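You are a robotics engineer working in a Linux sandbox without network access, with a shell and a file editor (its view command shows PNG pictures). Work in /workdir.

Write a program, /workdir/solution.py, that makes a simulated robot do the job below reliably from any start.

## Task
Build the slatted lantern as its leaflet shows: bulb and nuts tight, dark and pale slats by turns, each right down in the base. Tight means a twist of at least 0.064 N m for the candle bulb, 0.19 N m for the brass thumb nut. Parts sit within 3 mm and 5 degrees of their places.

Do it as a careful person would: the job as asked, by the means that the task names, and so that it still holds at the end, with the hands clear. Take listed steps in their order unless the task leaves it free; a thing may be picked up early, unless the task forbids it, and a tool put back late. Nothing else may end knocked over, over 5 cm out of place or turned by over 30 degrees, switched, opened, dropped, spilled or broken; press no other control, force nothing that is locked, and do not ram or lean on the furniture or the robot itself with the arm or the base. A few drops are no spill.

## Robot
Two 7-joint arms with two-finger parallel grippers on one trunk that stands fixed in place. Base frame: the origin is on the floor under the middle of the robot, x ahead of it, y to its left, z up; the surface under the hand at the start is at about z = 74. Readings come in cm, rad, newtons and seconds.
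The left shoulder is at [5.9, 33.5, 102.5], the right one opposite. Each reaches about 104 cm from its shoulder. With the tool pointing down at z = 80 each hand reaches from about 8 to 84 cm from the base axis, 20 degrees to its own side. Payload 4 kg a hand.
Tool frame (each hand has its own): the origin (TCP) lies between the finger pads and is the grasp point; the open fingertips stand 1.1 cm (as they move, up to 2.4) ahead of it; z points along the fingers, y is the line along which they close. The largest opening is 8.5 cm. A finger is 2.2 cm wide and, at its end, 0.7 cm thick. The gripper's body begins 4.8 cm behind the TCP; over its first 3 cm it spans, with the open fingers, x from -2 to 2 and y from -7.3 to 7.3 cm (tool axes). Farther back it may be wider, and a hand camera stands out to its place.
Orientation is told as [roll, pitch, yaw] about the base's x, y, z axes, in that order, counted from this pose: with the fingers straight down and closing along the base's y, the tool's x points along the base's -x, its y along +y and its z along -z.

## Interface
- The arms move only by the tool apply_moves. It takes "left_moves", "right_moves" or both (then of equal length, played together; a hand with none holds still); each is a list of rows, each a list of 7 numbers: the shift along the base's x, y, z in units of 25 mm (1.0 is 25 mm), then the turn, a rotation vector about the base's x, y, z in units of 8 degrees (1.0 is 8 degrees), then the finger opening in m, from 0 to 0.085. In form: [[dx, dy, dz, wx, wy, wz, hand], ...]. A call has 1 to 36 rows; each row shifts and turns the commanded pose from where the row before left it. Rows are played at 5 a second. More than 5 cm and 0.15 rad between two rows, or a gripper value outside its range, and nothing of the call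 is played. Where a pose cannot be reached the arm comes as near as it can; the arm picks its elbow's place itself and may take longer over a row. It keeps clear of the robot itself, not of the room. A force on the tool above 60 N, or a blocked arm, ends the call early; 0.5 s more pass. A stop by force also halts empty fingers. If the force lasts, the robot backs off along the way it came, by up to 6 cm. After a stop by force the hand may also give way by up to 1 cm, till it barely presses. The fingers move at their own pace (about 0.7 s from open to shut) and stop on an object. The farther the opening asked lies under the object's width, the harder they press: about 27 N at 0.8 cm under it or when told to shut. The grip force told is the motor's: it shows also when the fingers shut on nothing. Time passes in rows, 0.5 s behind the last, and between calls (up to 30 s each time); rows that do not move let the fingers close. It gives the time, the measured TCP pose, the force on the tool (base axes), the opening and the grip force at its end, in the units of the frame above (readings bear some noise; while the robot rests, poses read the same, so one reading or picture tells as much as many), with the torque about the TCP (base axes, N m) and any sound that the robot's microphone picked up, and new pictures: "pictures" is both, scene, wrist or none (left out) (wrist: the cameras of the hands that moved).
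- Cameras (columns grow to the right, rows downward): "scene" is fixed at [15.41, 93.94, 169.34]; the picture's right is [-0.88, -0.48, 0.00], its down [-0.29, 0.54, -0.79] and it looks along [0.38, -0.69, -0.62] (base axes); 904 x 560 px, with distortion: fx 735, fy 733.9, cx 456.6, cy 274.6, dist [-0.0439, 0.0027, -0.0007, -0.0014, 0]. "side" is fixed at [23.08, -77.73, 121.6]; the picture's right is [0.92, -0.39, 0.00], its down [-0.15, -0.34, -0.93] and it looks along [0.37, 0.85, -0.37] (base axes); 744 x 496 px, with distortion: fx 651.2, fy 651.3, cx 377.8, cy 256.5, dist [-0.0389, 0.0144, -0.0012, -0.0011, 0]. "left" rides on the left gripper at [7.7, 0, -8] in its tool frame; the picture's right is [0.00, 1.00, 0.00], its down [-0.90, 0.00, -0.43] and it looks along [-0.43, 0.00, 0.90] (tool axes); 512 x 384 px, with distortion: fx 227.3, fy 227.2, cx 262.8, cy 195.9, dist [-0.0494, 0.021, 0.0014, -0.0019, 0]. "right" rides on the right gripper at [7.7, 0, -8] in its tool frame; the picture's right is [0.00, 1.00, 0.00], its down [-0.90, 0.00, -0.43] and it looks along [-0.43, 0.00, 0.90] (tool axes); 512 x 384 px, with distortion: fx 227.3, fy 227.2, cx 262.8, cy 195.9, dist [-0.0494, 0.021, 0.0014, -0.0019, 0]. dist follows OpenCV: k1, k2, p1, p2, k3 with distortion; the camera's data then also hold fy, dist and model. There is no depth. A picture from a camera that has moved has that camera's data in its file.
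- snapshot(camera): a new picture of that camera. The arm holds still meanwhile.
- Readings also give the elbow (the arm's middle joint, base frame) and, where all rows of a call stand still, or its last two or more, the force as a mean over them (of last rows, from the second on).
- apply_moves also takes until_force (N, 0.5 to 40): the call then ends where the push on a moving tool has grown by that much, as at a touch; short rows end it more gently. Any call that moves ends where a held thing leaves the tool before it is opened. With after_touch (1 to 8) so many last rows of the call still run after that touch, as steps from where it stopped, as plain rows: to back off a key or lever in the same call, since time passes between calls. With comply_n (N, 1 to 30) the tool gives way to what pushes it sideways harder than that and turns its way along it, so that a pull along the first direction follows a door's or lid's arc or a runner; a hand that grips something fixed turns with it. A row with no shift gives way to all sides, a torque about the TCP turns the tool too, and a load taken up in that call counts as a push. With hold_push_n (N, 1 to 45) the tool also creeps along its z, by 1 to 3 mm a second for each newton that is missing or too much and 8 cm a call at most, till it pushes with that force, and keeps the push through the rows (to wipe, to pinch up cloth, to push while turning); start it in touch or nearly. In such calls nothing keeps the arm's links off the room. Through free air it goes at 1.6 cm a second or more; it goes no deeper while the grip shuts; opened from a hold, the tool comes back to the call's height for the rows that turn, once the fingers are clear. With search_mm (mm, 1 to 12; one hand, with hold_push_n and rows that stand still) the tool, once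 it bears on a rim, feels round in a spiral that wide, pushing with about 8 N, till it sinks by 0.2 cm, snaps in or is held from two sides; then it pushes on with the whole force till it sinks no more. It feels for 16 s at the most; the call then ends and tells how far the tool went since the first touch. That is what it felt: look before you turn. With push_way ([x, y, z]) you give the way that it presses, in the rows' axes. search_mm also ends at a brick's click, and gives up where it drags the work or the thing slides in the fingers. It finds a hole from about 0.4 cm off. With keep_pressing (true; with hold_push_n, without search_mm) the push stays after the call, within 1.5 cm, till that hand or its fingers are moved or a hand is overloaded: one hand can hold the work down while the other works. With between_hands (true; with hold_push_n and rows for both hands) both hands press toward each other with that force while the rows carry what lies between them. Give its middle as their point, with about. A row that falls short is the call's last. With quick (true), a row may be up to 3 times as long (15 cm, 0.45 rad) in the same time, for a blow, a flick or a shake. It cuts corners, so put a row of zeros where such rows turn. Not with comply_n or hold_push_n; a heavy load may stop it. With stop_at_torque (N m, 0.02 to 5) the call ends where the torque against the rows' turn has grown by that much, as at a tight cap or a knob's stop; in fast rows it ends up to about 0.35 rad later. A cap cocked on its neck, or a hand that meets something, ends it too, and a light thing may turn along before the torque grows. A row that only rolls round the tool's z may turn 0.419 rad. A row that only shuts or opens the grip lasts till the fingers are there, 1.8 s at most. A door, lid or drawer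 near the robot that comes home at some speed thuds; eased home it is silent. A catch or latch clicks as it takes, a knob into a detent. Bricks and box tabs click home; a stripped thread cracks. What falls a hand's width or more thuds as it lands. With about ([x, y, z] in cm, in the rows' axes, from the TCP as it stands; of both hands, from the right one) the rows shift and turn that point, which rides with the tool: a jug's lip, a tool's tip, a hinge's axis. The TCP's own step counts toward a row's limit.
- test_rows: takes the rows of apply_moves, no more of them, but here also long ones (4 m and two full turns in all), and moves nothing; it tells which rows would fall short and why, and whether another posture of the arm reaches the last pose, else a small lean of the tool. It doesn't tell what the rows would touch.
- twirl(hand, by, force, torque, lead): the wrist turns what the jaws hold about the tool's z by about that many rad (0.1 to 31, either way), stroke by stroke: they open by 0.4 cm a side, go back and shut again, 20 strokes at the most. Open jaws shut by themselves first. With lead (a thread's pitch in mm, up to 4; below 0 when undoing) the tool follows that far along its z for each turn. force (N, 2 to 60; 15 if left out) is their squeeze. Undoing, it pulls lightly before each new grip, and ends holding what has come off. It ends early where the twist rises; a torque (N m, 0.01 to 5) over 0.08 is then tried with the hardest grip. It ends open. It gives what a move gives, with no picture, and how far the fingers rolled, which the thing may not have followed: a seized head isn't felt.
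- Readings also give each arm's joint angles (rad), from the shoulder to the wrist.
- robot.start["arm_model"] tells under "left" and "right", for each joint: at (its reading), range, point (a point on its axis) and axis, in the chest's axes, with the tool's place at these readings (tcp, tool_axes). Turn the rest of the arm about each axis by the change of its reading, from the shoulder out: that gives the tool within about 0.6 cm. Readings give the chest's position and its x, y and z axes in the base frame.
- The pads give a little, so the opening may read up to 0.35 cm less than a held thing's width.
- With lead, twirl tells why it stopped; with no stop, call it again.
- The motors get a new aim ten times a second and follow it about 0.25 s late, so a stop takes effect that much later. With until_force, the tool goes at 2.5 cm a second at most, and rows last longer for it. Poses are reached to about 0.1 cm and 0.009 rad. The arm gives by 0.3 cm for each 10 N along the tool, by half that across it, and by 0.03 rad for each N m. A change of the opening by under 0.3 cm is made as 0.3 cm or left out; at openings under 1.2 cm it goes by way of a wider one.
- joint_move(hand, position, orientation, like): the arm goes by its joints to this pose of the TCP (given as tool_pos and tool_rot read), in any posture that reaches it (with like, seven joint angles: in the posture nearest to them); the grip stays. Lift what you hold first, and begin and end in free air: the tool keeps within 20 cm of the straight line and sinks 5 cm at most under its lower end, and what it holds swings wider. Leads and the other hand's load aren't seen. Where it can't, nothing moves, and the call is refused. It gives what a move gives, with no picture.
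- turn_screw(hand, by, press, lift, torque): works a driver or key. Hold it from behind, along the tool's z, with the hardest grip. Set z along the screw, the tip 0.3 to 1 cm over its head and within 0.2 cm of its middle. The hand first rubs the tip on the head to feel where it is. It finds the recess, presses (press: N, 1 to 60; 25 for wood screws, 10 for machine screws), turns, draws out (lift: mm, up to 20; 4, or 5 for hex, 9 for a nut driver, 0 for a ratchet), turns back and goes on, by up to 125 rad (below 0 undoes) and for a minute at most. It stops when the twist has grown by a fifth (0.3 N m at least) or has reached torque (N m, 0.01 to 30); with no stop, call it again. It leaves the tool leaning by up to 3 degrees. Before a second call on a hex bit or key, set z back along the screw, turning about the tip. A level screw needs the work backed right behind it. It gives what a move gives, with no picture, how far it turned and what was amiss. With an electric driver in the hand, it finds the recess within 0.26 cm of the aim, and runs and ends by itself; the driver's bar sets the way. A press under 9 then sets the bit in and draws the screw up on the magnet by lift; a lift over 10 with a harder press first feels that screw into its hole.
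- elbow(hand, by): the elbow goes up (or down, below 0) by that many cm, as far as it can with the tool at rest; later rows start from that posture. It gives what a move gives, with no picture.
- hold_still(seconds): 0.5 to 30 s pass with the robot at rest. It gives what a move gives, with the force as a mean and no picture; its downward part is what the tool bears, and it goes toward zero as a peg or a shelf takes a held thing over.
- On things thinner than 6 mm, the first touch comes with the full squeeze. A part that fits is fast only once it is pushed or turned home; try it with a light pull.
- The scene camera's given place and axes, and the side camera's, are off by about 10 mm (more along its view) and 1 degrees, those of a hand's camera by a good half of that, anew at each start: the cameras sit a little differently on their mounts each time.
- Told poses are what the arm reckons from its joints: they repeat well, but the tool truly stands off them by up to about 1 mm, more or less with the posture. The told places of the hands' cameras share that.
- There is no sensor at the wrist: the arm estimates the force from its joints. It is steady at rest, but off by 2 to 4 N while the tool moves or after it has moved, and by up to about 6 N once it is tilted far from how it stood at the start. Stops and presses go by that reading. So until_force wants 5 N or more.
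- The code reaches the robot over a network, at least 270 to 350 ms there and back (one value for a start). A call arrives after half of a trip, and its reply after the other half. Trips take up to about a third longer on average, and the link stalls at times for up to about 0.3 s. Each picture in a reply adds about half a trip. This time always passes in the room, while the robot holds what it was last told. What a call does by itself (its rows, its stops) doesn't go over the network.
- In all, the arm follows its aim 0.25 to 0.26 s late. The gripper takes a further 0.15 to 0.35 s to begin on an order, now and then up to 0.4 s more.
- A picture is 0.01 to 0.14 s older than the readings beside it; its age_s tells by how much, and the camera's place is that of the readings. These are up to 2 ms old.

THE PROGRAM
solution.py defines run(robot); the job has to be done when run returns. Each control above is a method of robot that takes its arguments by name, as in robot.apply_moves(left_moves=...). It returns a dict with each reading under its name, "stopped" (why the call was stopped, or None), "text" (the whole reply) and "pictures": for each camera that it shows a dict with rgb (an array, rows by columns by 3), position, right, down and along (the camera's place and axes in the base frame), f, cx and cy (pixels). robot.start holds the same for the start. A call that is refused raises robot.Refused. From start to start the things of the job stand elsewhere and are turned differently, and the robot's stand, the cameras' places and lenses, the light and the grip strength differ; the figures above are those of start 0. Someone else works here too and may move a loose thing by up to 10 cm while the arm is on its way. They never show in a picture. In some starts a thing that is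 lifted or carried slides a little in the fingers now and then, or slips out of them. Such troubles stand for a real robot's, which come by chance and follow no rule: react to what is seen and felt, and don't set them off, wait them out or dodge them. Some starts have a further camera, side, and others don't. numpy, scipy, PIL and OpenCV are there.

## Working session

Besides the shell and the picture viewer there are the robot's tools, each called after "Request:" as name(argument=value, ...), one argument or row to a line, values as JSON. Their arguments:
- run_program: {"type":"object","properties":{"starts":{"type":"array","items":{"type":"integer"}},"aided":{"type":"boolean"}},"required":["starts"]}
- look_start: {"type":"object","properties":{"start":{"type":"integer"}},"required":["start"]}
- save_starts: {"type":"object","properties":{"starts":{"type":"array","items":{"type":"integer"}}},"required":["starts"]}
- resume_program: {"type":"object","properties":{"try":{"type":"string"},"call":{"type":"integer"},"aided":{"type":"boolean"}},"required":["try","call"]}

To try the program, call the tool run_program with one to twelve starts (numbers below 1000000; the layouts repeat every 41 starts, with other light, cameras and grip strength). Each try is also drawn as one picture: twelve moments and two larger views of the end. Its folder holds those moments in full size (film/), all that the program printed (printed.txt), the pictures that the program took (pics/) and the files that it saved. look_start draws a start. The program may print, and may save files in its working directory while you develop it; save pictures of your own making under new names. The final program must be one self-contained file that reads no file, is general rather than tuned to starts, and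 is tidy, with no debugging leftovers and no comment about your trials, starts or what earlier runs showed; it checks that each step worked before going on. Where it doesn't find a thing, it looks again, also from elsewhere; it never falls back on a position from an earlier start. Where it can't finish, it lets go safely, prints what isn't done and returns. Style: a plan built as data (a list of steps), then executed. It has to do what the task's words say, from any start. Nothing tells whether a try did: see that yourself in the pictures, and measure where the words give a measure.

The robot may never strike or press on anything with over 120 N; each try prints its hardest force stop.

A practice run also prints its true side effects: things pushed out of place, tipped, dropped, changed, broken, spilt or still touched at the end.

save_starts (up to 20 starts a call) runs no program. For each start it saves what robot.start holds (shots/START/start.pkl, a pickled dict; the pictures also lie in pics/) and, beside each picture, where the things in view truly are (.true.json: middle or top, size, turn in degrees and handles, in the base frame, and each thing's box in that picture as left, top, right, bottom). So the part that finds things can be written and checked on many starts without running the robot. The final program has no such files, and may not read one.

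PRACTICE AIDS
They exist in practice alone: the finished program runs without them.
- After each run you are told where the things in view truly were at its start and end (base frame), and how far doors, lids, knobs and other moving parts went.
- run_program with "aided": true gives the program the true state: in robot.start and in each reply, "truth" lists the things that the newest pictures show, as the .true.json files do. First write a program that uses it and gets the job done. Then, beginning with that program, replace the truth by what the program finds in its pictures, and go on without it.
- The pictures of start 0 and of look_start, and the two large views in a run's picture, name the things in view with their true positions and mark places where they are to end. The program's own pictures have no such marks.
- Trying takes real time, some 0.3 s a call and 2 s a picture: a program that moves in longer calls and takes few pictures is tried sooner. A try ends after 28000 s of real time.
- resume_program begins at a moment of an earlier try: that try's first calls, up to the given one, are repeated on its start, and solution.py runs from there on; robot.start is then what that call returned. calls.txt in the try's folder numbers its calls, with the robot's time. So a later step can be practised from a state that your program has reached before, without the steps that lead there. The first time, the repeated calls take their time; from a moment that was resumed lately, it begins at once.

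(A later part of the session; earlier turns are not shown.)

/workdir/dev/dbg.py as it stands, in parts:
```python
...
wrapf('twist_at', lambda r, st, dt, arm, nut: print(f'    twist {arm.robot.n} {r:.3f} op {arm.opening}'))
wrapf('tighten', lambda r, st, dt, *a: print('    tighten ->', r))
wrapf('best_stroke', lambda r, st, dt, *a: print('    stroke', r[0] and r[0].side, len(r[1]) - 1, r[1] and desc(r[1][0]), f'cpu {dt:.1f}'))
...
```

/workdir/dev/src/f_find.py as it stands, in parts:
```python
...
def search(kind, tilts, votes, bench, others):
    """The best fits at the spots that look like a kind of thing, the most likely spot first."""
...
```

```bash
cd /workdir/dev; cat > mv.sh <<'EOF'
#!/bin/bash
# mv.sh RUN FROM TO : compact moves
awk -v a=$2 -v b=$3 '$1>=a && $1<=b' /workdir/runs/$1/moves.txt | sed -E 's/apply_moves/am/; s/\[ +/[/g; s/ +\]/]/g; s/  +/ /g; s/ q \[[^]]*\]//; s/stop_at_torque/sat/; s/until_force/uf/; s/; the commanded.*//; s/ \((left|right) hand\)//; s/, / /g' | cut -c1-${W:-200}
EOF
chmod +x mv.sh
cat > st.py <<'EOF'
import re,sys
run=sys.argv[1]; a,b=int(sys.argv[2]),int(sys.argv[3])
out=[]
for l in open(f'/workdir/runs/{run}/moves.txt'):
    n=int(l.split()[0])
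    if not a<=n<=b or 'snap' in l: continue
    m=re.search(r't=([\d.]+) (\w+) (\w) (\d+) .*yaw (-?\d+) lean (\d+) f \[(.*?)\] tq \[(.*?)\] op ([\d.]+) sq ([\d.]+)',l)
    t,name,side,rows,yaw,lean,f,tq,op,sq=m.groups(); tz=tq.split(',')[2].strip()
    if float(sq)<3 and name!='hold_still': continue
    if name=='hold_still' and float(op)>8: continue
    tag='H' if name=='hold_still' else 'S' if 'stop_at' in l else ''
    stop=re.search(r'stopped in row (\d+).*?: (the \w+)',l)
    out.append(f"{tag}{n if tag=='S' else ''}[{yaw if tag!='S' or stop else ''} {op} {tz}{' STOP'+stop.group(2)[4:8] if stop else ''}]")
print(' '.join(out))
EOF
for r in "016_start9 250 524" "016_start9 945 1114" "016_start9 1139 1213"; do echo "== $r"; python st.py $r; done; for s in 9 12 13 15; do grep -E "^STEP (11|13|15|17)|stroke|tighten|nut tight" ../runs/016_start$s/log.txt | grep -v STEP| sed -E 's/ cpu.*//; s/  +/ /g; s/\[.*\]//; s/tighten -> //; s/screw the.*/FAIL/' | tr '\n' ' '; echo; done
```

```text
== 016_start9 250 524
S257[ 2.56 -0.01] S260[ 2.56 0.05] S263[ 2.56 -0.18] S266[ 2.56 0.08] S269[ 2.52 -0.04] S272[ 2.35 0.03] S275[ 2.35 -0.08] S278[ 2.35 0.13] S281[ 2.35 0.05] S284[ 2.35 0.08] S287[ 2.35 -0.04] S290[ 2.35 0.02] S293[ 2.35 0.17] S296[ 2.35 -0.03] S299[ 2.35 -0.03] S302[ 2.35 0.11] S305[ 2.52 -0.18] S308[ 2.52 -0.03] S311[ 2.52 0.07] S314[ 2.52 0.22] S317[ 2.52 -0.03] S320[ 2.52 0.15] S323[-176 2.48 0.02 STOPtorq] H[-135 3.28 0.04] [-135 2.52 -0.01] [-138 2.52 0.16] [-142 2.56 0.07] [-146 2.56 -0.22] [-150 2.56 -0.08] [-153 2.52 -0.07] [-157 2.52 -0.12] [-161 2.48 -0.04] [-165 2.39 -0.17] [-168 2.35 -0.09] [-172 2.39 0.17] [-176 2.44 0.14] [-179 2.48 0.16] [177 2.48 0.14] [173 2.52 -0.01] [169 2.56 0.14] [165 2.56 -0.14] [162 2.56 0.01] [158 2.52 -0.15] [154 2.52 -0.23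] [150 2.48 -0.13] S377[ 2.48 0.16] S380[ 2.44 0.25] S383[ 2.44 0.03] S386[ 2.44 0.24] S389[ 2.44 0.07] S392[ 2.44 0.35] S395[ 2.44 0.12] S398[91 2.39 0.22 STOPtorq] H[-135 3.36 0.09] [-135 2.44 0.28] [-138 2.48 0.24] [-142 2.52 -0.05] [-146 2.52 0.06] [-150 2.56 -0.1] [-154 2.56 -0.2] [-158 2.56 -0.05] [-161 2.52 -0.06] [-165 2.52 -0.12] [-169 2.48 -0.17] [-173 2.39 -0.29] [-176 2.35 0.16] [-179 2.39 0.28] [177 2.44 0.09] [173 2.48 0.02] [169 2.52 0.07] [165 2.56 0.09] [161 2.56 0.13] [158 2.56 0.1] [154 2.52 -0.26] [150 2.52 0.02] S424[ 2.39 -0.02] S427[ 2.39 0.18] S430[ 2.39 0.35] S433[ 2.39 0.05] S436[ 2.39 0.18] S439[ 2.35 -0.11] S442[-139 2.44 0.13 STOPtorq] H[-135 3.28 -0.07] [-135 2.39 -0.08] [-139 2.44 -0.02] [-142 2.48 0.1] [-146 2.52 0.12] [-150 2.52 0.18] H[-150 2.52 0.07] [-153 2.56 -0.02] [-157 2.56 0.16] H[-158 2.56 0.09] [-161 2.56 0.08] [-165 2.52 -0.08] [-169 2.52 -0.15] [-173 2.48 -0.28] [-177 2.39 -0.23] [-180 2.35 0.03] [177 2.39 0.26] H[177 2.39 0.07] [173 2.44 0.15] [169 2.48 0.14] [165 2.52 -0.13] [161 2.56 0.07] [158 2.56 -0.03] [154 2.56 0.0] [150 2.52 -0.04] S471[118 2.52 0.03 STOPtorq] H[-135 3.23 0.04] [-135 2.35 -0.11] [-138 2.39 0.35] H[-139 2.39 0.23] [-142 2.44 0.09] [-146 2.48 -0.02] [-149 2.52 0.26] H[-150 2.52 0.17] [-154 2.52 0.17] [-157 2.56 0.09] [-161 2.56 0.17] [-165 2.56 0.21] [-169 2.52 -0.04] [-173 2.48 -0.05] [-176 2.44 -0.19] [180 2.39 -0.16] [177 2.35 0.26] H[176 2.35 0.18] [173 2.39 0.16] [169 2.48 -0.06] [165 2.52 0.02] [162 2.52 0.15] [158 2.56 0.14] [154 2.56 -0.2] [150 2.56 0.15] S500[161 2.52 -0.02 STOPtorq] H[-135 3.23 -0.08] [-135 2.39 -0.13] [-138 2.35 0.05] [-142 2.39 0.12] [-146 2.44 0.1] [-149 2.48 0.22] H[-150 2.48 0.14] [-153 2.52 0.06] [-157 2.56 0.0] [-161 2.56 0.03] [-164 2.56 -0.09] [-168 2.52 -0.16] [-172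 2.52 0.04] [-176 2.48 -0.23] [-180 2.44 -0.28] [177 2.35 -0.04] [173 2.39 0.27] H[173 2.39 0.24] H[173 3.32 -0.26]
== 016_start9 945 1114
S950[ 2.56 -0.17] S953[ 2.56 -0.06] S956[ 2.56 0.26] S959[ 2.56 -0.01] S962[-145 2.56 0.06 STOPtorq] H[-60 3.28 -0.08] [-60 2.52 -0.06] [-64 2.52 0.07] [-67 2.52 -0.09] [-72 2.52 -0.06] [-75 2.52 0.01] [-79 2.52 0.02] [-83 2.52 0.21] H[-83 2.52 0.19] [-86 2.52 0.06] [-90 2.52 0.18] H[-90 2.52 0.17] [-94 2.52 0.01] [-98 2.52 -0.03] [-102 2.52 -0.19] [-105 2.52 -0.12] [-109 2.52 0.05] [-113 2.52 0.09] [-116 2.52 -0.06] [-120 2.52 -0.01] [-124 2.52 0.24] H[-124 2.52 0.22] H[-124 3.32 0.22] S989[ 2.48 0.05] S992[ 2.35 -0.09] S995[176 2.35 -0.24 STOPtorq] H[-60 3.32 -0.07] [-60 2.48 -0.08] [-63 2.52 0.24] H[-63 2.52 0.16] [-67 2.56 0.35] H[-67 2.56 0.19] [-70 2.56 0.13] [-75 2.56 0.26] H[-75 2.56 0.18] [-78 2.52 0.04] [-82 2.52 0.17] H[-82 2.52 0.03] [-86 2.48 0.01] [-90 2.44 -0.07] [-93 2.39 0.14] [-97 2.35 0.32] H[-97 2.35 0.16] [-100 2.39 0.37] H[-101 2.39 0.22] H[-101 3.28 0.06] S1019[73 2.48 0.15 STOPtorq] H[-60 3.28 0.0] [-60 2.44 0.02] [-64 2.48 0.25] H[-64 2.48 0.13] [-67 2.52 0.3] H[-67 2.52 0.18] [-71 2.52 0.3] H[-71 2.52 0.15] [-75 2.56 0.23] [-79 2.56 0.14] [-83 2.56 0.18] [-87 2.52 0.12] [-90 2.48 -0.1] [-94 2.44 -0.11] [-98 2.39 -0.04] [-101 2.35 0.32] H[-101 2.35 0.19] [-105 2.39 0.4] H[-105 2.39 0.3] H[-105 3.32 0.06] S1043[ 2.39 0.19] S1046[ 2.39 0.02] S1079[62 2.52 0.22 STOPtorq] H[-60 3.28 0.02] [-60 2.39 0.08] [-63 2.44 0.24] [-67 2.48 0.36] H[-67 2.48 0.19] [-71 2.52 0.34] H[-71 2.52 0.19] [-74 2.52 0.2] [-78 2.56 0.16] [-82 2.56 0.17] [-86 2.56 0.12] [-90 2.52 0.2] [-94 2.48 0.15] [-97 2.44 0.13] [-101 2.39 -0.13] [-104 2.35 0.13] [-108 2.39 0.44] H[-108 2.39 0.28] [-112 2.44 0.46] H[-112 2.44 0.39] H[-112 3.36 0.15]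 S1104[-63 2.39 0.14 STOPtorq] H[-60 3.32 0.1] [-60 2.35 0.02] [-63 2.39 0.58] H[-63 2.39 0.4] H[-64 3.32 0.08]
== 016_start9 1139 1213
S1144[ 2.48 0.12] S1147[168 2.44 0.13 STOPtorq] H[-75 3.28 0.08] H[-30 3.32 0.06] [-75 2.56 0.09] [-79 2.56 0.12] [-82 2.56 0.11] [-86 2.56 0.02] [-90 2.56 0.08] [-94 2.56 0.19] [-98 2.56 0.11] [-101 2.56 0.08] [-105 2.56 0.0] [-109 2.56 0.06] [-112 2.56 0.25] [-116 2.56 0.19] [-120 2.56 -0.09] [-124 2.56 -0.01] [-128 2.56 0.04] [-131 2.56 0.06] [-135 2.56 0.13] [-139 2.56 -0.04] [-143 2.56 0.05] [-146 2.56 0.14] [-150 2.56 0.14] S1173[ 2.35 -0.17] S1176[ 2.35 0.22] S1179[ 2.35 0.02] S1182[ 2.35 -0.01] S1185[ 2.35 -0.09] S1188[ 2.35 0.04] S1191[ 2.35 -0.1] S1194[-82 2.44 0.0 STOPtorq] H[-75 3.36 -0.01] H[-30 3.32 0.0] [-75 2.35 -0.04] [-78 2.39 0.3] H[-78 2.39 0.11] H[-30 3.32 0.0] [-82 2.39 0.3] H[-82 2.39 0.16] H[-30 3.32 0.0] [-86 2.44 0.25] H[-86 2.44 0.15] H[-30 3.32 0.01] [-90 2.48 0.25] H[-90 2.48 0.16] H[-30 3.32 0.0] [-94 2.52 0.22] [-97 2.56 0.5] H[-97 2.56 0.38] H[-30 3.32 0.03] H[-98 3.36 0.06] H[-30 3.32 0.03]
 twirl 71 fingers rolled: 17.628 | strokes: 6   twirl 72 fingers rolled: 1.239 | strokes: 3 | stopped: the twist at the wrist rose to the torque asked for   twirl 73 fingers rolled: 0.035 | strokes: 2 | stopped: the twist at the wrist rose to the torque asked for   stroke left 9  yaw -135 lean 20  False FAIL  stroke left 9  yaw -135 lean 20  False  False  False  True  stroke right 9  yaw -90 lean 25  False FAIL  stroke right 9  yaw -90 lean 25  False FAIL  stroke right 9  yaw -90 lean 25  False  False FAIL  stroke right 9  yaw -90 lean 25  True  stroke left 21  yaw -60 lean 0  False  False  False FAIL  stroke left 21  yaw -60 lean 0  False  True  stroke left 21  yaw -75 lean 0  False  True 
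 twirl 63 fingers rolled: 13.09 | strokes: 5   twirl 64 fingers rolled: 5.62 | strokes: 4 | stopped: the twist at the wrist rose to the torque asked for   twirl 65 fingers rolled: 0.035 | strokes: 2 | stopped: the twist at the wrist rose to the torque asked for   stroke left 9  yaw -135 lean 15  False  False  False  True  stroke left 6  yaw -165 lean 20  False  False  False  False  True  stroke left 21  yaw -60 lean 0  False FAIL  stroke left 21  yaw -60 lean 0  True  stroke left 21  yaw -75 lean 0  True 
 twirl 64 fingers rolled: 13.09 | strokes: 5   twirl 65 fingers rolled: 5.358 | strokes: 6 | stopped: the twist at the wrist rose to the torque asked for   twirl 66 fingers rolled: 0.035 | strokes: 2 | stopped: the twist at the wrist rose to the torque asked for   stroke left 9  yaw -120 lean 15  False  True  stroke left 9  yaw -135 lean 25  False  False  False  True  stroke left 21  yaw -60 lean 0  False FAIL  stroke left 21  yaw -60 lean 0  False  False  False  False  True  stroke left 21  yaw -60 lean 0  False  False FAIL  stroke left 21  yaw -60 lean 0  True 
 twirl 72 fingers rolled: 16.755 | strokes: 6   twirl 73 fingers rolled: 1.676 | strokes: 3 | stopped: the twist at the wrist rose to the torque asked for   twirl 74 fingers rolled: 0.035 | strokes: 2 | stopped: the twist at the wrist rose to the torque asked for   stroke left 9  yaw -135 lean 20  False  False  False  False  False  False  False FAIL  stroke left 9  yaw -135 lean 20  False  False  True  stroke right 9  yaw -90 lean 25  True  stroke left 21  yaw -60 lean 0  False  True Not done: nut onto the near right rod; FAIL 
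```

```bash
cd /workdir/dev; grep -h SOUND ../runs/016_*/log.txt | cut -c1-200; for s in 9 12 13 15; do echo -n "start $s max sq: "; grep -o "sq [0-9.]*" ../runs/016_start$s/moves.txt | sort -k2 -n | tail -1; done; ./lg 016_start12 12 13 | grep -v steer; ./mv.sh 016_start12 411 418;  ./mv.sh 016_start12 438 446
```

```text
start 9 max sq: sq 30.3
start 12 max sq: sq 30.7
start 13 max sq: sq 20.3
start 15 max sq: sq 22.1
STEP 12 call 405 t=1033.5 real 2853: nut onto the far right rod
 pick 405 left [51.46 22. 78.03] yaw 15 lean 20 open 4.2 cost 0.31
 sight 407 l nut: [52. 22.13 75.25] ax [0. -0.] hd -0.0 moved [-0.01 -0.02 0.] 0.0deg merit 0.76 seen 1.00
 sight 409 l nut: [52.01 22.1 75.25] ax [0.1 0.] hd -0.0 moved [0.01 -0.03 -0.] 0.1deg merit 0.71 seen 1.00
nut onto the far right rod: the left hand did not get hold of the nut
 RECOVER 413
 survey lantern [66.99 5.93 77.65] ax [0. 0.] hd -0.0
 pick 440 left [57.58 21.43 78.03] yaw 15 lean 20 open 4.2 cost 0.28
 sight 442 l nut: [58.13 21.58 75.25] ax [0. -0.] hd -0.0 moved [0. 0. 0.] 0.0deg merit 0.81 seen 1.00
 sight 444 l nut: [58.14 21.58 75.25] ax [0.1 0.] hd -0.0 moved [0.01 0. 0.] 0.1deg merit 0.72 seen 1.00
nut onto the far right rod: the left arm stopped: stopped in row 6 (left hand): the held thing left the tool; the commanded pose is now the measured one
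 RECOVER 448
 survey lantern [66.99 5.93 77.65] ax [0. 0.] hd -0.0
 pick 473 left [57.61 21.57 78.03] yaw 15 lean 20 open 4.2 cost 0.28
 sight 475 l nut: [58.17 21.7 75.25] ax [0. 0.] hd -0.0 moved [0. -0.01 0.] 0.0deg merit 0.79 seen 1.00
 sight 477 l nut: [58.14 21.7 75.25] ax [0.1 0.] hd -0.0 moved [-0.03 0. -0.] 0.1deg merit 0.71 seen 1.00
nut onto the far right rod: the left arm stopped: stopped in row 5 (left hand): the held thing left the tool; the commanded pose is now the measured one
 RECOVER 481
 survey lantern [66.99 5.93 77.65] ax [0. 0.] hd -0.0
 pick 506 left [57.61 21.39 78.03] yaw 15 lean 20 open 4.2 cost 0.28
 sight 508 l nut: [58.13 21.52 75.25] ax [0. -0.] hd -0.0 moved [-0.03 -0.02 -0.] 0.0deg merit 0.77 seen 1.00
 sight 510 l nut: [58.16 21.51 75.25] ax [0.1 0.] hd -0.0 moved [0.02 -0.01 0.] 0.1deg merit 0.73 seen 1.00
 sight 516 l nut: [72.82 0.11 95.28] ax [-0.3 -0.1] hd -0.1 moved [0.02 -0.07 -0.02] 0.5deg merit 0.45 seen 1.00
 watch 518 [68.97 -14.45 105.62] yaw 75 lean 35
 sight 521 lr nut: [72.77 0.16 92.85] ax [-0.7 -0.4] hd 0.0 moved [0.01 0.14 0.01] 0.5deg merit 0.58 seen 1.18 | top frame off [0.02 0.02 0.01] -1.0
 lower 522 short 0.39 miss [0.04 0.02] f [-1.8 0.8 4.9] op 2.37 
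 sight 524 lr nut: [72.77 0.12 92.54] ax [1.4 0.2] hd 0.2 moved [-0.06 -0.02 0.04] 2.4deg merit 0.34 seen 1.18 | top frame off [0.02 -0. 0.01] -1.0
 lower 528 short 0.13 miss [-0.13 -0.02] f [-1.9 -1.1 5.4] op 2.37 
 sight 530 lr nut: [72.7 0.09 92.18] ax [0.3 0.3] hd 0.1 moved [0.04 -0.01 -0.06] 1.2deg merit 0.39 seen 1.18 | top frame off [0.01 -0. 0.01] -0.8
 sight 534 lr nut: [72.67 0.11 92.19] ax [0.7 -0.1] hd 0.1 moved [-0.12 -0.02 0.08] 0.7deg merit 0.69 seen 1.64 | top frame off [0.02 0.01 0.01] -0.8
STEP 13 call 534 t=1277.4 real 3134: screw the far right nut tight
411 t=1047.7 am l 5 {'uf': 12} [51.35 21.93 78.] yaw 15 lean 20 f [1.3 -0.2 1.0] tq [0.04 -0.01 0.1] op 4.22 sq 0.0 
412 t=1048.8 am l 1 [51.52 21.93 78.05] yaw 15 lean 20 f [-0.6 1.1 1.2] tq [-0.22 -0.27 -0.05] op 4.22 sq 0.0 
413 t=1050.4 am l 1 [51.5 21.92 78.04] yaw 15 lean 20 f [-0.8 1.0 1.1] tq [-0.19 -0.29 -0.05] op 1.44 sq 0.0 
414 t=1053.3 am l 10 [51.49 21.92 97.67] yaw 15 lean 20 f [-0.8 -1.6 0.5] tq [0.3 -0.29 -0.06] op 1.44 sq 0.0 
415 t=1054.4 am r 1 [68.86 -2.94 107.26] yaw 75 lean 35 f [-0.5 1.1 -0.4] tq [-0.16 -0.12 0.05] op 8.51 sq 0.1 
416 t=1060.2 am l 24 [51.26 35.15 102.88] yaw -169 lean 12 f [-1.0 0.0 -2.0] tq [-0.01 -0.41 -0.23] op 8.51 sq 0.1 
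417 t=1065.6 am l 23 [51.03 47.81 108.06] yaw 0 lean 20 f [-0.2 -1.2 -2.1] tq [0.13 -0.46 -0.19] op 8.51 sq 0.0 
418 t=1071.1 am r 22 [59.82 -11.59 107.82] yaw -130 lean 17 f [1.6 0.9 -0.5] tq [-0.09 0.23 0.12] op 8.51 sq 0.0 
438 t=1110.5 am l 12 [50.96 27.95 108.] yaw -25 lean 8 f [-1.2 -0.4 0.4] tq [0.26 -0.45 -0.03] op 8.51 sq 0.2 
438 t=1110.5 am r 12 [51.03 -39.84 108.02] yaw 0 lean 20 f [1.2 -2.1 -1.2] tq [0.21 0.16 0.03] op 8.51 sq 0.0 
439 snap left 125
440 snap right 126
441 t=1116.6 am l 9 [57.56 21.43 97.6] yaw 15 lean 20 f [0.2 1.3 -1.3] tq [-0.02 -0.17 -0.02] op 4.22 sq 0.0 
442 snap left 127
443 t=1119.9 am l 9 [57.64 21.45 82.05] yaw 15 lean 20 f [1.1 -1.5 0.0] tq [0.28 0.01 0.12] op 4.22 sq 0.0 
444 snap left 128
445 t=1121.6 am l 1 [57.63 21.46 82.05] yaw 15 lean 20 f [-0.4 -0.8 -0.5] tq [0.19 -0.37 0.04] op 4.22 sq 0.0 
446 t=1124.2 am l 4 {'uf': 12} [57.55 21.43 78.] yaw 15 lean 20 f [0.1 0.2 -0.8] tq [-0.04 -0.26 0.01] op 4.22 sq 0.1 
```

```bash
cd /workdir/dev; ./lg 016_start15 16 18 | sed -E 's/\| frame.*//'; grep -A3 "survey" ../runs/016_start15/log.txt | tail -5 | cut -c1-150
```

```text
STEP 16 call 806 t=1908.9 real 4993: nut onto the near right rod
 pick 806 left [46.7 19.27 76.67] yaw -0 lean 17 open 4.2 cost 1.61
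 sight 808 l nut: [47.34 19.35 73.64] ax [-2. -0.8] hd 0.1 moved [-0. 0.04 0.] 0.0deg merit 0.60 seen 1.00
 sight 810 l nut: [47.26 19.38 73.64] ax [-1.9 -0.8] hd 0.1 moved [-0.08 0.03 -0.01] 0.1deg merit 0.11 seen 1.00
 sight 817 l nut: [61.21 -4.9 95.16] ax [0.4 -0.1] hd 15.3 moved [0. 0.04 0.01] 0.6deg merit 0.10 seen 1.00
 watch 818 [61.15 -19.86 105.43] yaw 90 lean 35
 sight 821 lr nut: [61.26 -4.83 92.92] ax [1.2 0.7] hd 15.2 moved [0.02 -0.09 -0.] 1.1deg merit 0.10 seen 1.16 | top frame off [0.02 0.03 -0.] -0.2
 steer 821 x0 miss [0.04 0.02 -0.03] ax [1.22 0.74] tool [60.68 -4.94 95.96] yaw 15 lean 15
 lower 822 short 0.02 miss [0.11 -0.01] f [1.6 2.1 3.4] op 2.36 
 sight 824 lr nut: [61.36 -4.86 92.09] ax [0.7 0.9] hd 15.2 moved [0.03 -0. -0.02] 0.3deg merit 0.09 seen 1.16 | top frame off [0.01 0.03 -0.] -0.1
 sight 828 lr nut: [61.16 -4.78 92.12] ax [0. 0.2] hd 15.3 moved [-0.06 0.07 0.02] 0.2deg merit 0.20 seen 1.94 | top frame off [0.01 0.03 -0.01] -0.1
nut onto the near right rod: the nut is not seen in its place
 RECOVER 828
 survey lantern [67.02 0.95 77.64] ax [0. 0.] hd 0.0
nut onto the near right rod: no nut is in sight
 RECOVER 854
 survey lantern [67.02 0.95 77.64] ax [0. 0.] hd 0.0
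nut onto the near right rod: no nut is in sight
 RECOVER 879
 survey lantern [67.02 0.95 77.64] ax [0. 0.] hd 0.0
nut onto the near right rod: no nut is in sight
STEP 17 call 905 t=2107.8 real 5204: let go
STEP 18 call 905 t=2107.8 real 5204: hands clear
--
    survey cpu 4 lantern [67.02  0.95 77.64] ax [0. 0.] tilt 0.0 hd 0.0
      dark slat [ 65.17 -36.6   75.6 ] ax [-0.1  2.5] tilt 2.5 hd 0.4 0.70
      dark slat [ 56.1  -21.61  75.64] ax [0.1 2.5] tilt 2.5 hd 0.5 0.66
      dark slat [ 65.11 -31.6   75.62] ax [0.  2.6] tilt 2.6 hd -0.7 0.64
```

```bash
cd /workdir/dev; export OMP_NUM_THREADS=1; cat rs.py; grep -B1 -A12 "survey cpu" ../runs/016_start15/log.txt | head -12 | cut -c1-120; grep "thumb nut \[" ../runs/016_start15/log.txt | cut -c1-110; W=100 S=300 C=4 python rs.py 016_start15:807 016_start15:809 016_start15:816 016_start15:819 016_start15:826 2>&1 | cut -c1-200
```

```text
# replay of a sight call: python rs.py RUN CALL
exec(open('/workdir/dev/off.py').read())
_d=open('/workdir/dev/dbg.py').read()
exec(_d[_d.index("def pdesc"):_d.index("def extra")]); exec(_d[_d.index("KINDS_ ="):_d.index("class Pk")]); exec(_d[_d.index("def load_cell"):_d.index("def wrapf")])
class Replay:
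    def __init__(s,run,pic):
        s.files=sorted(glob.glob(f'/workdir/runs/{run}/pics/*.png')); s.files=[f for f in s.files if not os.path.basename(f).startswith('000')]; s.pic=pic; s.shown=[]
    def snapshot(s,camera):
        f=s.files[s.pic]; s.pic+=1; assert camera in f,(f,camera); s.shown.append(f)
        d=json.load(open(f.replace('.png','.json'))); d['rgb']=np.array(Image.open(f).convert('RGB')); return {'pictures':{camera:d}}
def load_sight(run,n):
    r=Replay(run,0); d=load_sight_raw(run,n,r); r.pic=d['pic']; return d
def load_sight_raw(run,n,r):
    class U(pickle.Unpickler):
        def persistent_load(s,p): return KINDS_[p[1]] if p[0]=='kind' else r
    raw=U(open(f'/workdir/runs/{run}/sight_{n:03d}.pkl','rb')).load(); seen={}
    def mk(o):
        if isinstance(o,dict) and '__cls' in o:
            if id(o) not in seen:
                c=globals()[o['__cls']]; x=seen[id(o)]=c.__new__(c); x.__dict__.update({k:mk(v) for k,v in o.items() if k!='__cls'})
            return seen[id(o)]
        return type(o)(mk(v) for v in o) if type(o) in (list,tuple) else o
    return {k:mk(v) for k,v in raw.items()}
def replay(run,n):
    d=load_sight(run,n); c=d['cell']; arms=[a for a in c.arms if a.side in d['arms']]; was=d['part'].place
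    body=c.sight(d['part'],arms,*d['args'],**d['kw']); return c,d['part'],body,was
def sights(run): return sorted(int(f[-7:-4]) for f in glob.glob(f'/workdir/runs/{run}/sight_*.pkl'))
def prev(run,n): return max(k for k in sights(run) if k<n)
if __name__=='__main__':
    ims=[]
    for a in sys.argv[1:]:
        run,n=a.split(':'); c,part,body,was=replay(run,prev(run,int(n)))
        print(a,part.kind.name,pdesc(part.place),'merit %.2f agr %.2f seen %.2f'%(body.merit(),body.agreement,body.seen),c.robot.shown)
        for v in body.views:
            W=int(os.environ.get('W',512)); c0=v.project(carry(part.place,(0,0,float(os.environ.get('H',part.kind.height/2))))) if W<512 else v.size/2
            lo=np.round(c0-(W/2,W*3/8)).astype(int); S=int(os.environ.get('S',512)); z=S/W
            im=Image.fromarray(v.rgb).crop((*lo,lo[0]+W,lo[1]+W*3//4)).resize((S,S*3//4),Image.BICUBIC); dr=ImageDraw.Draw(im); t=Trace(part.kind,part.place,v,body.solids)
            if len(t.points):
                for p in (t.laid(part.place)[1]+.5-lo)*z: dr.rectangle([p[0]-.5,p[1]-.5,p[0]+.5,p[1]+.5],fill=(255,0,0))
            dr.text((3,3),a,fill=(255,255,0)); ims.append(im)
    sheet(ims,'rs.png',int(os.environ.get('C',2)))
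STEP 0 call 0 t=0.0 real 0: find the parts
    survey cpu 33 lantern [67.02  0.95 77.64] ax [0. 0.] tilt 0.0 hd 0.0
      top frame [72.5  32.91 76.44] ax [-0.1  0.2] tilt 0.2 hd -0.0 0.76
      opal shade [51.95 13.63 75.24] ax [0. 0.] tilt 0.0 hd 0.0 0.74
      brass collar [72.92 19.13 75.24] ax [0. 0.] tilt 0.0 hd 0.0 0.83
      candle bulb [ 61.58 -13.58  75.53] ax [-0.2  0.1] tilt 0.2 hd 0.0 0.77
      thumb nut [ 71.94 -17.34  75.24] ax [0. 0.] tilt 0.0 hd 0.0 0.76
      thumb nut [51.11 28.01 75.24] ax [0. 0.] tilt 0.0 hd 0.0 0.75
      thumb nut [47.34 19.32 73.65] ax [-1.9 -0.8] tilt 2.1 hd 0.1 0.67
      thumb nut [50.5  -6.84 74.29] ax [-34.9   3.1] tilt 35.1 hd -100.1 0.64
      bulb holder [ 61.55 -13.56  75.31] ax [0.3 1.3] tilt 1.3 hd 0.0 0.47
STEP 1 call 21 t=28.3 real 96: collar over the socket
      thumb nut [ 71.94 -17.34  75.24] ax [0. 0.] tilt 0.0 hd 0.0 0.76
      thumb nut [51.11 28.01 75.24] ax [0. 0.] tilt 0.0 hd 0.0 0.75
      thumb nut [47.34 19.32 73.65] ax [-1.9 -0.8] tilt 2.1 hd 0.1 0.67
      thumb nut [50.5  -6.84 74.29] ax [-34.9   3.1] tilt 35.1 hd -100.1 0.64
      thumb nut [ 71.98 -17.35  75.24] ax [0. 0.] tilt 0.0 hd 0.0 0.80
      thumb nut [50.5  -6.82 74.29] ax [-34.7   2.8] tilt 34.8 hd -99.9 0.68
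      thumb nut [47.34 19.31 73.64] ax [-2.  -0.8] tilt 2.1 hd 0.1 0.66
016_start15:807 thumb nut [61.24  6.85 91.69] ax [0.1 0.3] tilt 0.4 hd 14.8 merit 0.20 agr 0.72 seen 1.00 ['/workdir/runs/016_start15/pics/860_left.png', '/workdir/runs/016_start15/pics/861_right.png'
016_start15:809 thumb nut [47.34 19.35 73.64] ax [-2.  -0.8] tilt 2.1 hd 0.1 merit 0.60 agr 0.60 seen 1.00 ['/workdir/runs/016_start15/pics/863_left.png']
016_start15:816 thumb nut [47.26 19.38 73.64] ax [-1.9 -0.8] tilt 2.0 hd 0.1 merit 0.11 agr 0.57 seen 1.00 ['/workdir/runs/016_start15/pics/865_left.png']
016_start15:819 thumb nut [61.21 -4.9  95.16] ax [ 0.4 -0.1] tilt 0.4 hd 15.3 merit 0.10 agr 0.50 seen 1.00 ['/workdir/runs/016_start15/pics/872_left.png']
016_start15:826 thumb nut [61.36 -4.86 92.09] ax [0.7 0.9] tilt 1.1 hd 15.2 merit 0.09 agr 0.46 seen 1.16 ['/workdir/runs/016_start15/pics/878_left.png', '/workdir/runs/016_start15/pics/879_right.png'
```

```bash
cd /workdir/dev; ./mv.sh 016_start12 446 449; ./mv.sh 016_start12 479 482;  ./mv.sh 016_start12 512 515
```

```text
446 t=1124.2 am l 4 {'uf': 12} [57.55 21.43 78.] yaw 15 lean 20 f [0.1 0.2 -0.8] tq [-0.04 -0.26 0.01] op 4.22 sq 0.1 
447 t=1125.8 am l 1 [57.54 21.45 78.] yaw 15 lean 20 f [-0.5 0.2 0.0] tq [-0.07 -0.36 0.0] op 2.56 sq 29.9 
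448 t=1127.8 am l 11 [57.57 21.5 86.54] yaw 15 lean 20 f [0.3 1.0 -1.3] tq [-0.06 -0.3 -0.09] op 1.44 sq 0.2 stopped in row 6: the held thing left the tool
449 t=1129.9 am l 6 [57.56 21.51 97.71] yaw 15 lean 20 f [-1.1 0.6 -1.9] tq [0.17 -0.33 0.01] op 1.44 sq 0.0 
479 t=1183.0 am l 4 {'uf': 12} [57.51 21.57 78.01] yaw 15 lean 20 f [2.4 0.7 -0.2] tq [-0.02 0.16 -0.06] op 4.22 sq 0.1 
480 t=1184.6 am l 1 [57.54 21.59 78.06] yaw 15 lean 20 f [2.4 0.9 0.1] tq [-0.07 0.16 -0.06] op 2.53 sq 29.5 
481 t=1186.3 am l 11 [57.65 21.62 85.17] yaw 15 lean 20 f [-0.2 1.1 -2.7] tq [0.0 -0.36 -0.16] op 1.44 sq 0.1 stopped in row 5: the held thing left the tool
482 t=1188.6 am l 7 [57.65 21.69 97.74] yaw 15 lean 20 f [-0.4 1.9 -1.6] tq [-0.18 -0.34 -0.27] op 1.44 sq 0.0 
512 t=1244.3 am l 5 {'uf': 12} [57.58 21.29 78.] yaw 15 lean 20 f [0.7 -0.5 1.7] tq [0.14 -0.08 -0.11] op 4.22 sq 0.1 
513 t=1245.7 am l 1 [57.57 21.35 78.02] yaw 15 lean 20 f [1.0 -0.3 -0.1] tq [0.08 -0.18 -0.13] op 2.5 sq 28.5 
514 t=1248.8 am l 11 [57.51 21.34 98.02] yaw 15 lean 20 f [-0.1 0.2 -3.6] tq [0.1 -0.27 -0.25] op 2.5 sq 28.2 
515 t=1251.3 am l 7 [72.19 0.17 98.07] yaw -0 lean 20 f [0.4 -0.8 -1.8] tq [0.15 -0.32 -0.16] op 2.5 sq 28.3 
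```

View /workdir/v/rs.png

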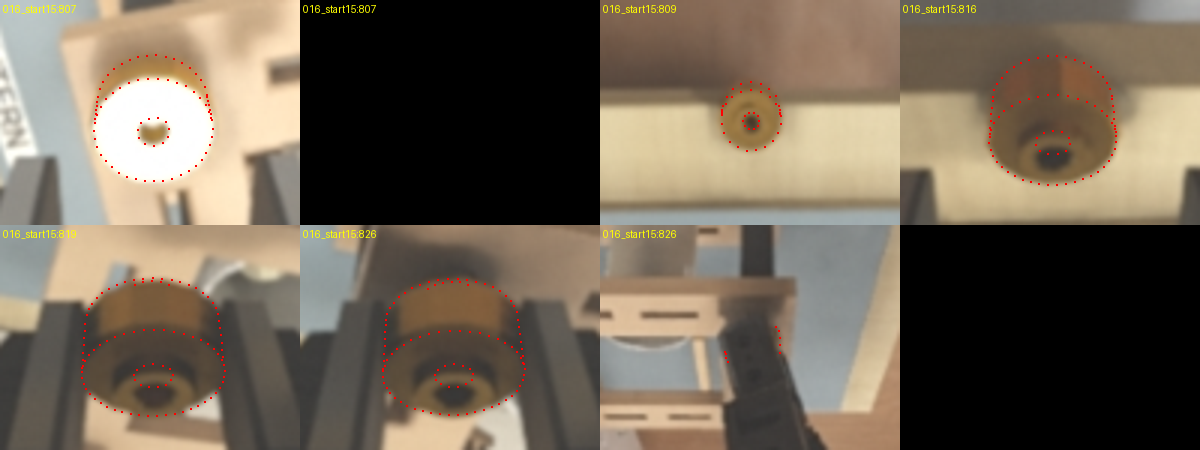

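```bash
cd /workdir/dev; ./lg 016_start9 18 23 | sed -E 's/\| frame off/F/; s/ seen / s/; s/ merit / m/' | cut -c1-165
```

```text
STEP 18 call 1213 t=3215.8 real 8663: dark slat into the far side
 pick 1213 right [63.2 -30.84 94.17] yaw 2 lean 59 open 2.3 cost 3.26
 sight 1215 r dark slat: [65.01 -31.71 75.61] ax [0. 2.8] hd 1.1 moved [0.01 0.04 -0.] 0.5deg m0.80 s0.63
 sight 1223 r dark slat: [72.97 -0.79 95.2] ax [-0.8 -0.8] hd 88.7 moved [0.19 0.18 0.02] 0.6deg m0.83 s0.81
 watch 1224 [63.38 1.93 99.15] yaw -15 lean 35
 sight 1227 lr dark slat: [72.89 -1.09 92.29] ax [-0. -0.3] hd 90.2 moved [-0.11 -0.2 -0.] 0.4deg m0.84 s1.34 F [0.03 -0. 0.] -0.0
 steer 1228 x1 miss [-0.03 0.05 -0.06] ax [-0.07 -0.2] tool [72.77 -2.82 110.74] yaw 90 lean 59
 lower 1229 short 0.11 miss [0.11 0.05] f [-0.2 -0.2 7.] op 0.48 
 sight 1231 lr dark slat: [73.06 -1.08 76.11] ax [-0.5 0.2] hd 90.1 moved [0.14 -0.13 -0.1] 0.6deg m0.51 s0.38 F [0.02 0. 0.01] -0.0
 sight 1235 lr dark slat: [72.84 -1.06 76.15] ax [0.1 0.2] hd 89.9 moved [0.03 -0.05 0.06] 0.2deg m0.66 s0.55 F [0. 0.01 0.01] 0.1
STEP 19 call 1235 t=3271.2 real 8806: dark slat into the left side
 pick 1235 right [54.81 -20.8 94.81] yaw 2 lean 35 open 2.3 cost 1.24
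 sight 1238 r dark slat: [56.02 -21.69 75.6] ax [0.1 2.7] hd 1.1 moved [0.03 0.06 -0.] 0.5deg m0.68 s0.83
 sight 1246 r dark slat: [69.35 6.48 95.18] ax [-1.2 0.5] hd 0.2 moved [0.37 -0.14 0.03] 1.1deg m0.73 s1.00
 watch 1247 [69.14 16.24 99.06] yaw -90 lean 35
 sight 1250 lr dark slat: [68.86 6.58 92.23] ax [-0.2 0.6] hd 0.1 moved [-0.43 0.01 0.12] 1.0deg m0.75 s1.57 F [0.01 -0.01 0.01] 0.0
 steer 1251 x1 miss [0.01 -0.01 0.06] ax [0.03 -0.09] tool [67.83 6.63 111.38] yaw 0 lean 35
 lower 1252 short 0.26 miss [0. 0.06] f [-0.6 0.7 5.9] op 0.48 
 sight 1254 lr dark slat: [68.96 6.62 76.28] ax [-0.2 0.2] hd 0.1 moved [0.04 -0.14 -0.07] 0.4deg m0.67 s0.95 F [-0.01 -0.04 0.01] 0.1
 sight 1258 lr dark slat: [68.96 6.8 76.19] ax [-0. -0.5] hd -0.1 moved [0.04 0.1 0.1] 0.3deg m0.75 s1.07 F [-0.02 -0.04 0.01] 0.1
STEP 20 call 1258 t=3325.5 real 8925: dark slat into the right side
 pick 1258 right [55.15 -30.81 95.05] yaw 1 lean 25 open 2.3 cost 0.91
 sight 1260 r dark slat: [56.01 -31.72 75.65] ax [0.1 2.7] hd 0.4 moved [0. 0.01 -0.] 0.1deg m0.76 s0.82
 sight 1266 r dark slat: [65.37 -5. 95.13] ax [-0.8 -0.3] hd 0.1 moved [0.35 -0.01 0.02] 1.0deg m0.81 s1.00
 watch 1267 [65.39 4.98 99.16] yaw -90 lean 35
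 sight 1270 lr dark slat: [65.09 -4.8 92.2] ax [0.2 -0.5] hd -0.5 moved [-0.35 0.08 0.03] 1.0deg m0.79 s1.53 F [0.03 -0.01 0.02] 0.2
 steer 1274 x4 miss [-0.01 0. -0.12] ax [0.27 0.04] tool [64.45 -4.86 111.41] yaw 0 lean 25
 lower 1275 short 0.20 miss [-0.01 0.03] f [-1.9 0.7 -0.5] op 0.48 TOUCH
 sight 1277 lr dark slat: [65.08 -5.18 76.13] ax [0.3 0.5] hd -0.3 moved [-0.02 -0.31 -0.16] 0.7deg m0.59 s0.60 F [0.01 0. 0.01] 0.2
 sight 1281 lr dark slat: [65.11 -4.96 76.17] ax [-0. -0.] hd 0.6 moved [0. -0.05 0.08] 0.6deg m0.68 s0.84 F [0. 0. 0.02] 0.1
STEP 21 call 1281 t=3363.9 real 9020: dark slat into the near side
 pick 1281 right [64.38 -35.8 94.24] yaw 0 lean 25 open 2.3 cost 1.66
 sight 1283 r dark slat: [65.03 -36.75 75.6] ax [0.1 2.8] hd 0.1 moved [0.02 -0.01 -0.] 0.5deg m0.84 s0.82
 sight 1291 r dark slat: [61.25 2.92 95.14] ax [0.6 -0.9] hd 89.8 moved [0.04 0.32 0.] 1.0deg m0.71 s1.00
 watch 1292 [51.63 5.81 99.07] yaw -15 lean 35
 sight 1295 lr dark slat: [61.17 2.7 92.38] ax [0.3 0.] hd 89.9 moved [-0.13 -0.36 0.1] 1.0deg m0.76 s1.50 F [0.05 0.03 0.01] 0.1
 steer 1298 x3 miss [0.02 -0.04 -0.01] ax [0.02 0.04] tool [61.3 2.23 110.78] yaw 90 lean 25
 lower 1299 short 0.19 miss [0.05 -0.02] f [-2. -0.8 1.6] op 0.48 TOUCH
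 sight 1301 lr dark slat: [61.17 2.69 76.23] ax [0.3 0.5] hd 89.8 moved [-0.08 -0.09 -0.05] 0.4deg m0.55 s0.97 F [0.06 0.04 0.02] 0.2
 sight 1305 lr dark slat: [61.22 2.67 76.23] ax [0.2 0.3] hd 89.7 moved [0.02 -0.12 0.14] 0.3deg m0.62 s1.14 F [0.06 0.03 0.01] 0.2
STEP 22 call 1305 t=3417.2 real 9148: pale slat into the far side
 pick 1305 right [63.66 -21.31 93.43] yaw 0 lean 63 open 2.3 cost 2.83
 sight 1308 r pale slat: [64.64 -21.14 75.43] ax [0.3 0.3] hd 0.7 moved [-0.29 0.09 0.] 0.5deg m0.31 s0.49
 sight 1315 r pale slat: [72.83 3.06 95.19] ax [0.3 -0.7] hd 90.0 moved [0.15 0.4 0.] 1.2deg m0.77 s0.77
 sight 1317 r pale slat: [72.9 3.15 95.22] ax [0. -1.1] hd 90.3 moved [-0.06 0.33 -0.02] 1.0deg m0.80 s0.76
 watch 1318 [61.39 3.04 105.51] yaw 0 lean 20
 sight 1321 lr pale slat: [72.74 2.72 92.1] ax [0.3 1.4] hd 90.8 moved [-0.05 -0.41 -0.08] 2.0deg m0.83 s1.48 F [0.05 0. 0.] 0.1
 steer 1322 x1 miss [-0.04 0.01 -0.07] ax [0.21 0.16] tool [72.84 1.28 110.18] yaw 89 lean 63
 lower 1323 short 0.32 miss [0.03 0.04] f [-0.7 -0.5 1.8] op 0.53 TOUCH
 sight 1325 lr pale slat: [72.87 2.91 76.45] ax [0.4 -0.4] hd 90.0 moved [0.03 0.08 0.04] 0.4deg m0.18 s0.51 F [0.04 0.02 0.] 0.2
 steer 1327 x2 miss [-0.03 -0.02 -0.08] ax [0.26 0.07] tool [72.79 1.28 95.] yaw 89 lean 62
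 lower 1328 short 0.32 miss [0.09 0.03] f [-0.4 -2.3 8.8] op 0.53 
 sight 1330 lr pale slat: [72.9 2.83 76.42] ax [0.1 -0.1] hd 89.8 moved [0. 0.01 0.01] 0.1deg m0.16 s0.48 F [0.03 0.02 0.] 0.2
 lower 1332 short 0.32 miss [0.12 0.12] f [-3.8 -2.5 9.1] op 0.53 
 sight 1334 lr pale slat: [72.92 2.78 76.4] ax [0.3 0.4] hd 90.2 moved [-0.02 -0.14 -0.01] 0.4deg m0.21 s0.49 F [0.05 0.02 -0.] 0.1
 steer 1338 x4 miss [-0.02 -0.06 0.14] ax [0.96 0.73] tool [73.16 1.47 95.17] yaw 89 lean 62
 lower 1339 short 0.32 miss [0.25 0.16] f [-6. -6.6 5.3] op 0.53 
 sight 1341 lr pale slat: [73.06 2.68 76.41] ax [0.8 0.9] hd 90.3 moved [0. -0.27 -0.] 0.8deg m0.17 s0.48 F [0.01 0.04 0.01] -0.0
 lower 1343 short 0.30 miss [0.21 -0.23] f [-5.8 8.8 14.5] op 0.48 
 sight 1345 lr pale slat: [73.03 2.84 76.42] ax [0.1 -0.3] hd 89.5 moved [0.01 0.28 0.03] 1.0deg m0.15 s0.47 F [0.07 -0.02 -0.] -0.0
pale slat into the far side: the right arm stopped: the arm fell short
 RECOVER 1349
 sight 1354 r pale slat: [72.92 3.58 95.33] ax [0.1 -2.7] hd 89.9 moved [0.03 0.79 0.06] 2.4deg m0.82 s0.74
 sight 1356 r pale slat: [72.77 2.82 95.23] ax [0.3 -0.2] hd 90.0 moved [0.06 0.14 0.02] 0.4deg m0.82 s0.78
 watch 1357 [61.93 5.88 105.64] yaw -15 lean 20
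 sight 1360 lr pale slat: [72.82 2.82 92.19] ax [0.3 0.] hd 89.8 moved [-0.14 -0.23 0.01] 0.9deg m0.76 s1.53 F [0.03 -0.01 0.] 0.1
 steer 1360 x0 miss [-0.03 0.03 0.] ax [0.14 0.04] tool [72.86 1.25 110.17] yaw 89 lean 61
 lower 1361 short 0.30 miss [-0.03 0.02] f [0.2 -0.1 1.4] op 0.53 TOUCH
 sight 1363 lr pale slat: [72.85 2.68 76.4] ax [0. 0.5] hd 89.8 moved [0.07 -0.14 0.02] 0.3deg m0.39 s0.37 F [0.02 0.01 0.01] 0.2
 steer 1366 x3 miss [-0.02 0.04 0.02] ax [0.03 -0.2] tool [72.76 1.3 94.98] yaw 89 lean 61
 lower 1367 short 0.30 miss [0.07 0.09] f [-0.4 -1.9 9.4] op 0.48 
 sight 1369 lr pale slat: [72.93 2.75 76.38] ax [-0.4 0.1] hd 89.9 moved [0.06 -0.13 -0.02] 0.4deg m0.20 s0.36 F [0. 0.01 0.01] 0.1
 lower 1371 short 0.30 miss [0.14 0.07] f [-5.2 -3.3 9.2] op 0.48 
 sight 1373 lr pale slat: [72.99 2.7 76.39] ax [-0.2 0.4] hd 90.9 moved [0.04 -0.16 -0.] 0.3deg m0.37 s0.34 F [0.04 0.01 0.] 0.2
 steer 1378 x5 miss [-0.01 -0.04 0.12] ax [0.28 0.8] tool [73.01 1.64 95.09] yaw 89 lean 61
 lower 1379 short 0.42 miss [0.26 0.25] f [-7. -6.2 6.9] op 0.53 
 sight 1381 lr pale slat: [73.05 2.55 76.47] ax [0.1 1.5] hd 90.0 moved [-0.02 -0.49 -0.04] 1.4deg m0.30 s0.33 F [0.11 0.1 0.01] 0.2
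 lower 1383 short 0.21 miss [0.1 -0.65] f [-4.8 -5.9 14.9] op 0.53 
 sight 1385 lr pale slat: [73.05 2.72 76.36] ax [-0.8 0.1] hd 88.4 moved [0.15 0.59 0.06] 1.9deg m0.24 s0.39 F [0.01 0.01 0.] -0.1
 steer 1389 x4 miss [-0.03 0.01 0.11] ax [-0.01 0.42] tool [72.61 1.58 95.02] yaw 88 lean 61
 lower 1390 short 0.30 miss [0. 0.05] f [5.1 -1.7 4.4] op 0.53 
 sight 1392 lr pale slat: [72.87 2.77 76.4] ax [-0.4 0.3] hd 89.5 moved [0.05 -0.07 0.01] 0.2deg m0.28 s0.35 F [0. 0.03 -0.] 0.1
 lower 1394 short 0.03 miss [-0.07 -0.02] f [0.1 6.5 11.3] op 0.53 
 sight 1396 lr pale slat: [72.77 3.22 75.53] ax [0.2 -2.6] hd 90.6 moved [0.03 0.45 -0.59] 2.1deg m0.30 s0.32 F [0.02 0. 0.01] 0.0
pale slat into the far side: the right arm stopped: the arm fell short
 RECOVER 1398
 survey lantern [67.01 0.9 77.59] ax [0. 0.] hd -0.0
 sight 1425 lr pale slat: [72.73 3.03 75.71] ax [0. -0.7] hd 89.9 moved [-0.08 0.24 -0.38] 0.8deg m0.27 s0.91 F [0.01 0.01 0.01] 0.0
pale slat into the far side: the pale slat is not sin its place
 RECOVER 1425
 survey lantern [67.01 0.9 77.59] ax [0. 0.] hd -0.0
 sight 1453 lr pale slat: [72.81 2.78 76.02] ax [-0. 0.2] hd 89.6 moved [-0. -0.01 -0.08] 0.4deg m0.59 s0.78 F [0.01 0.02 0.01] -0.0
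STEP 23 call 1453 t=3716.4 real 10341: pale slat into the left side
```

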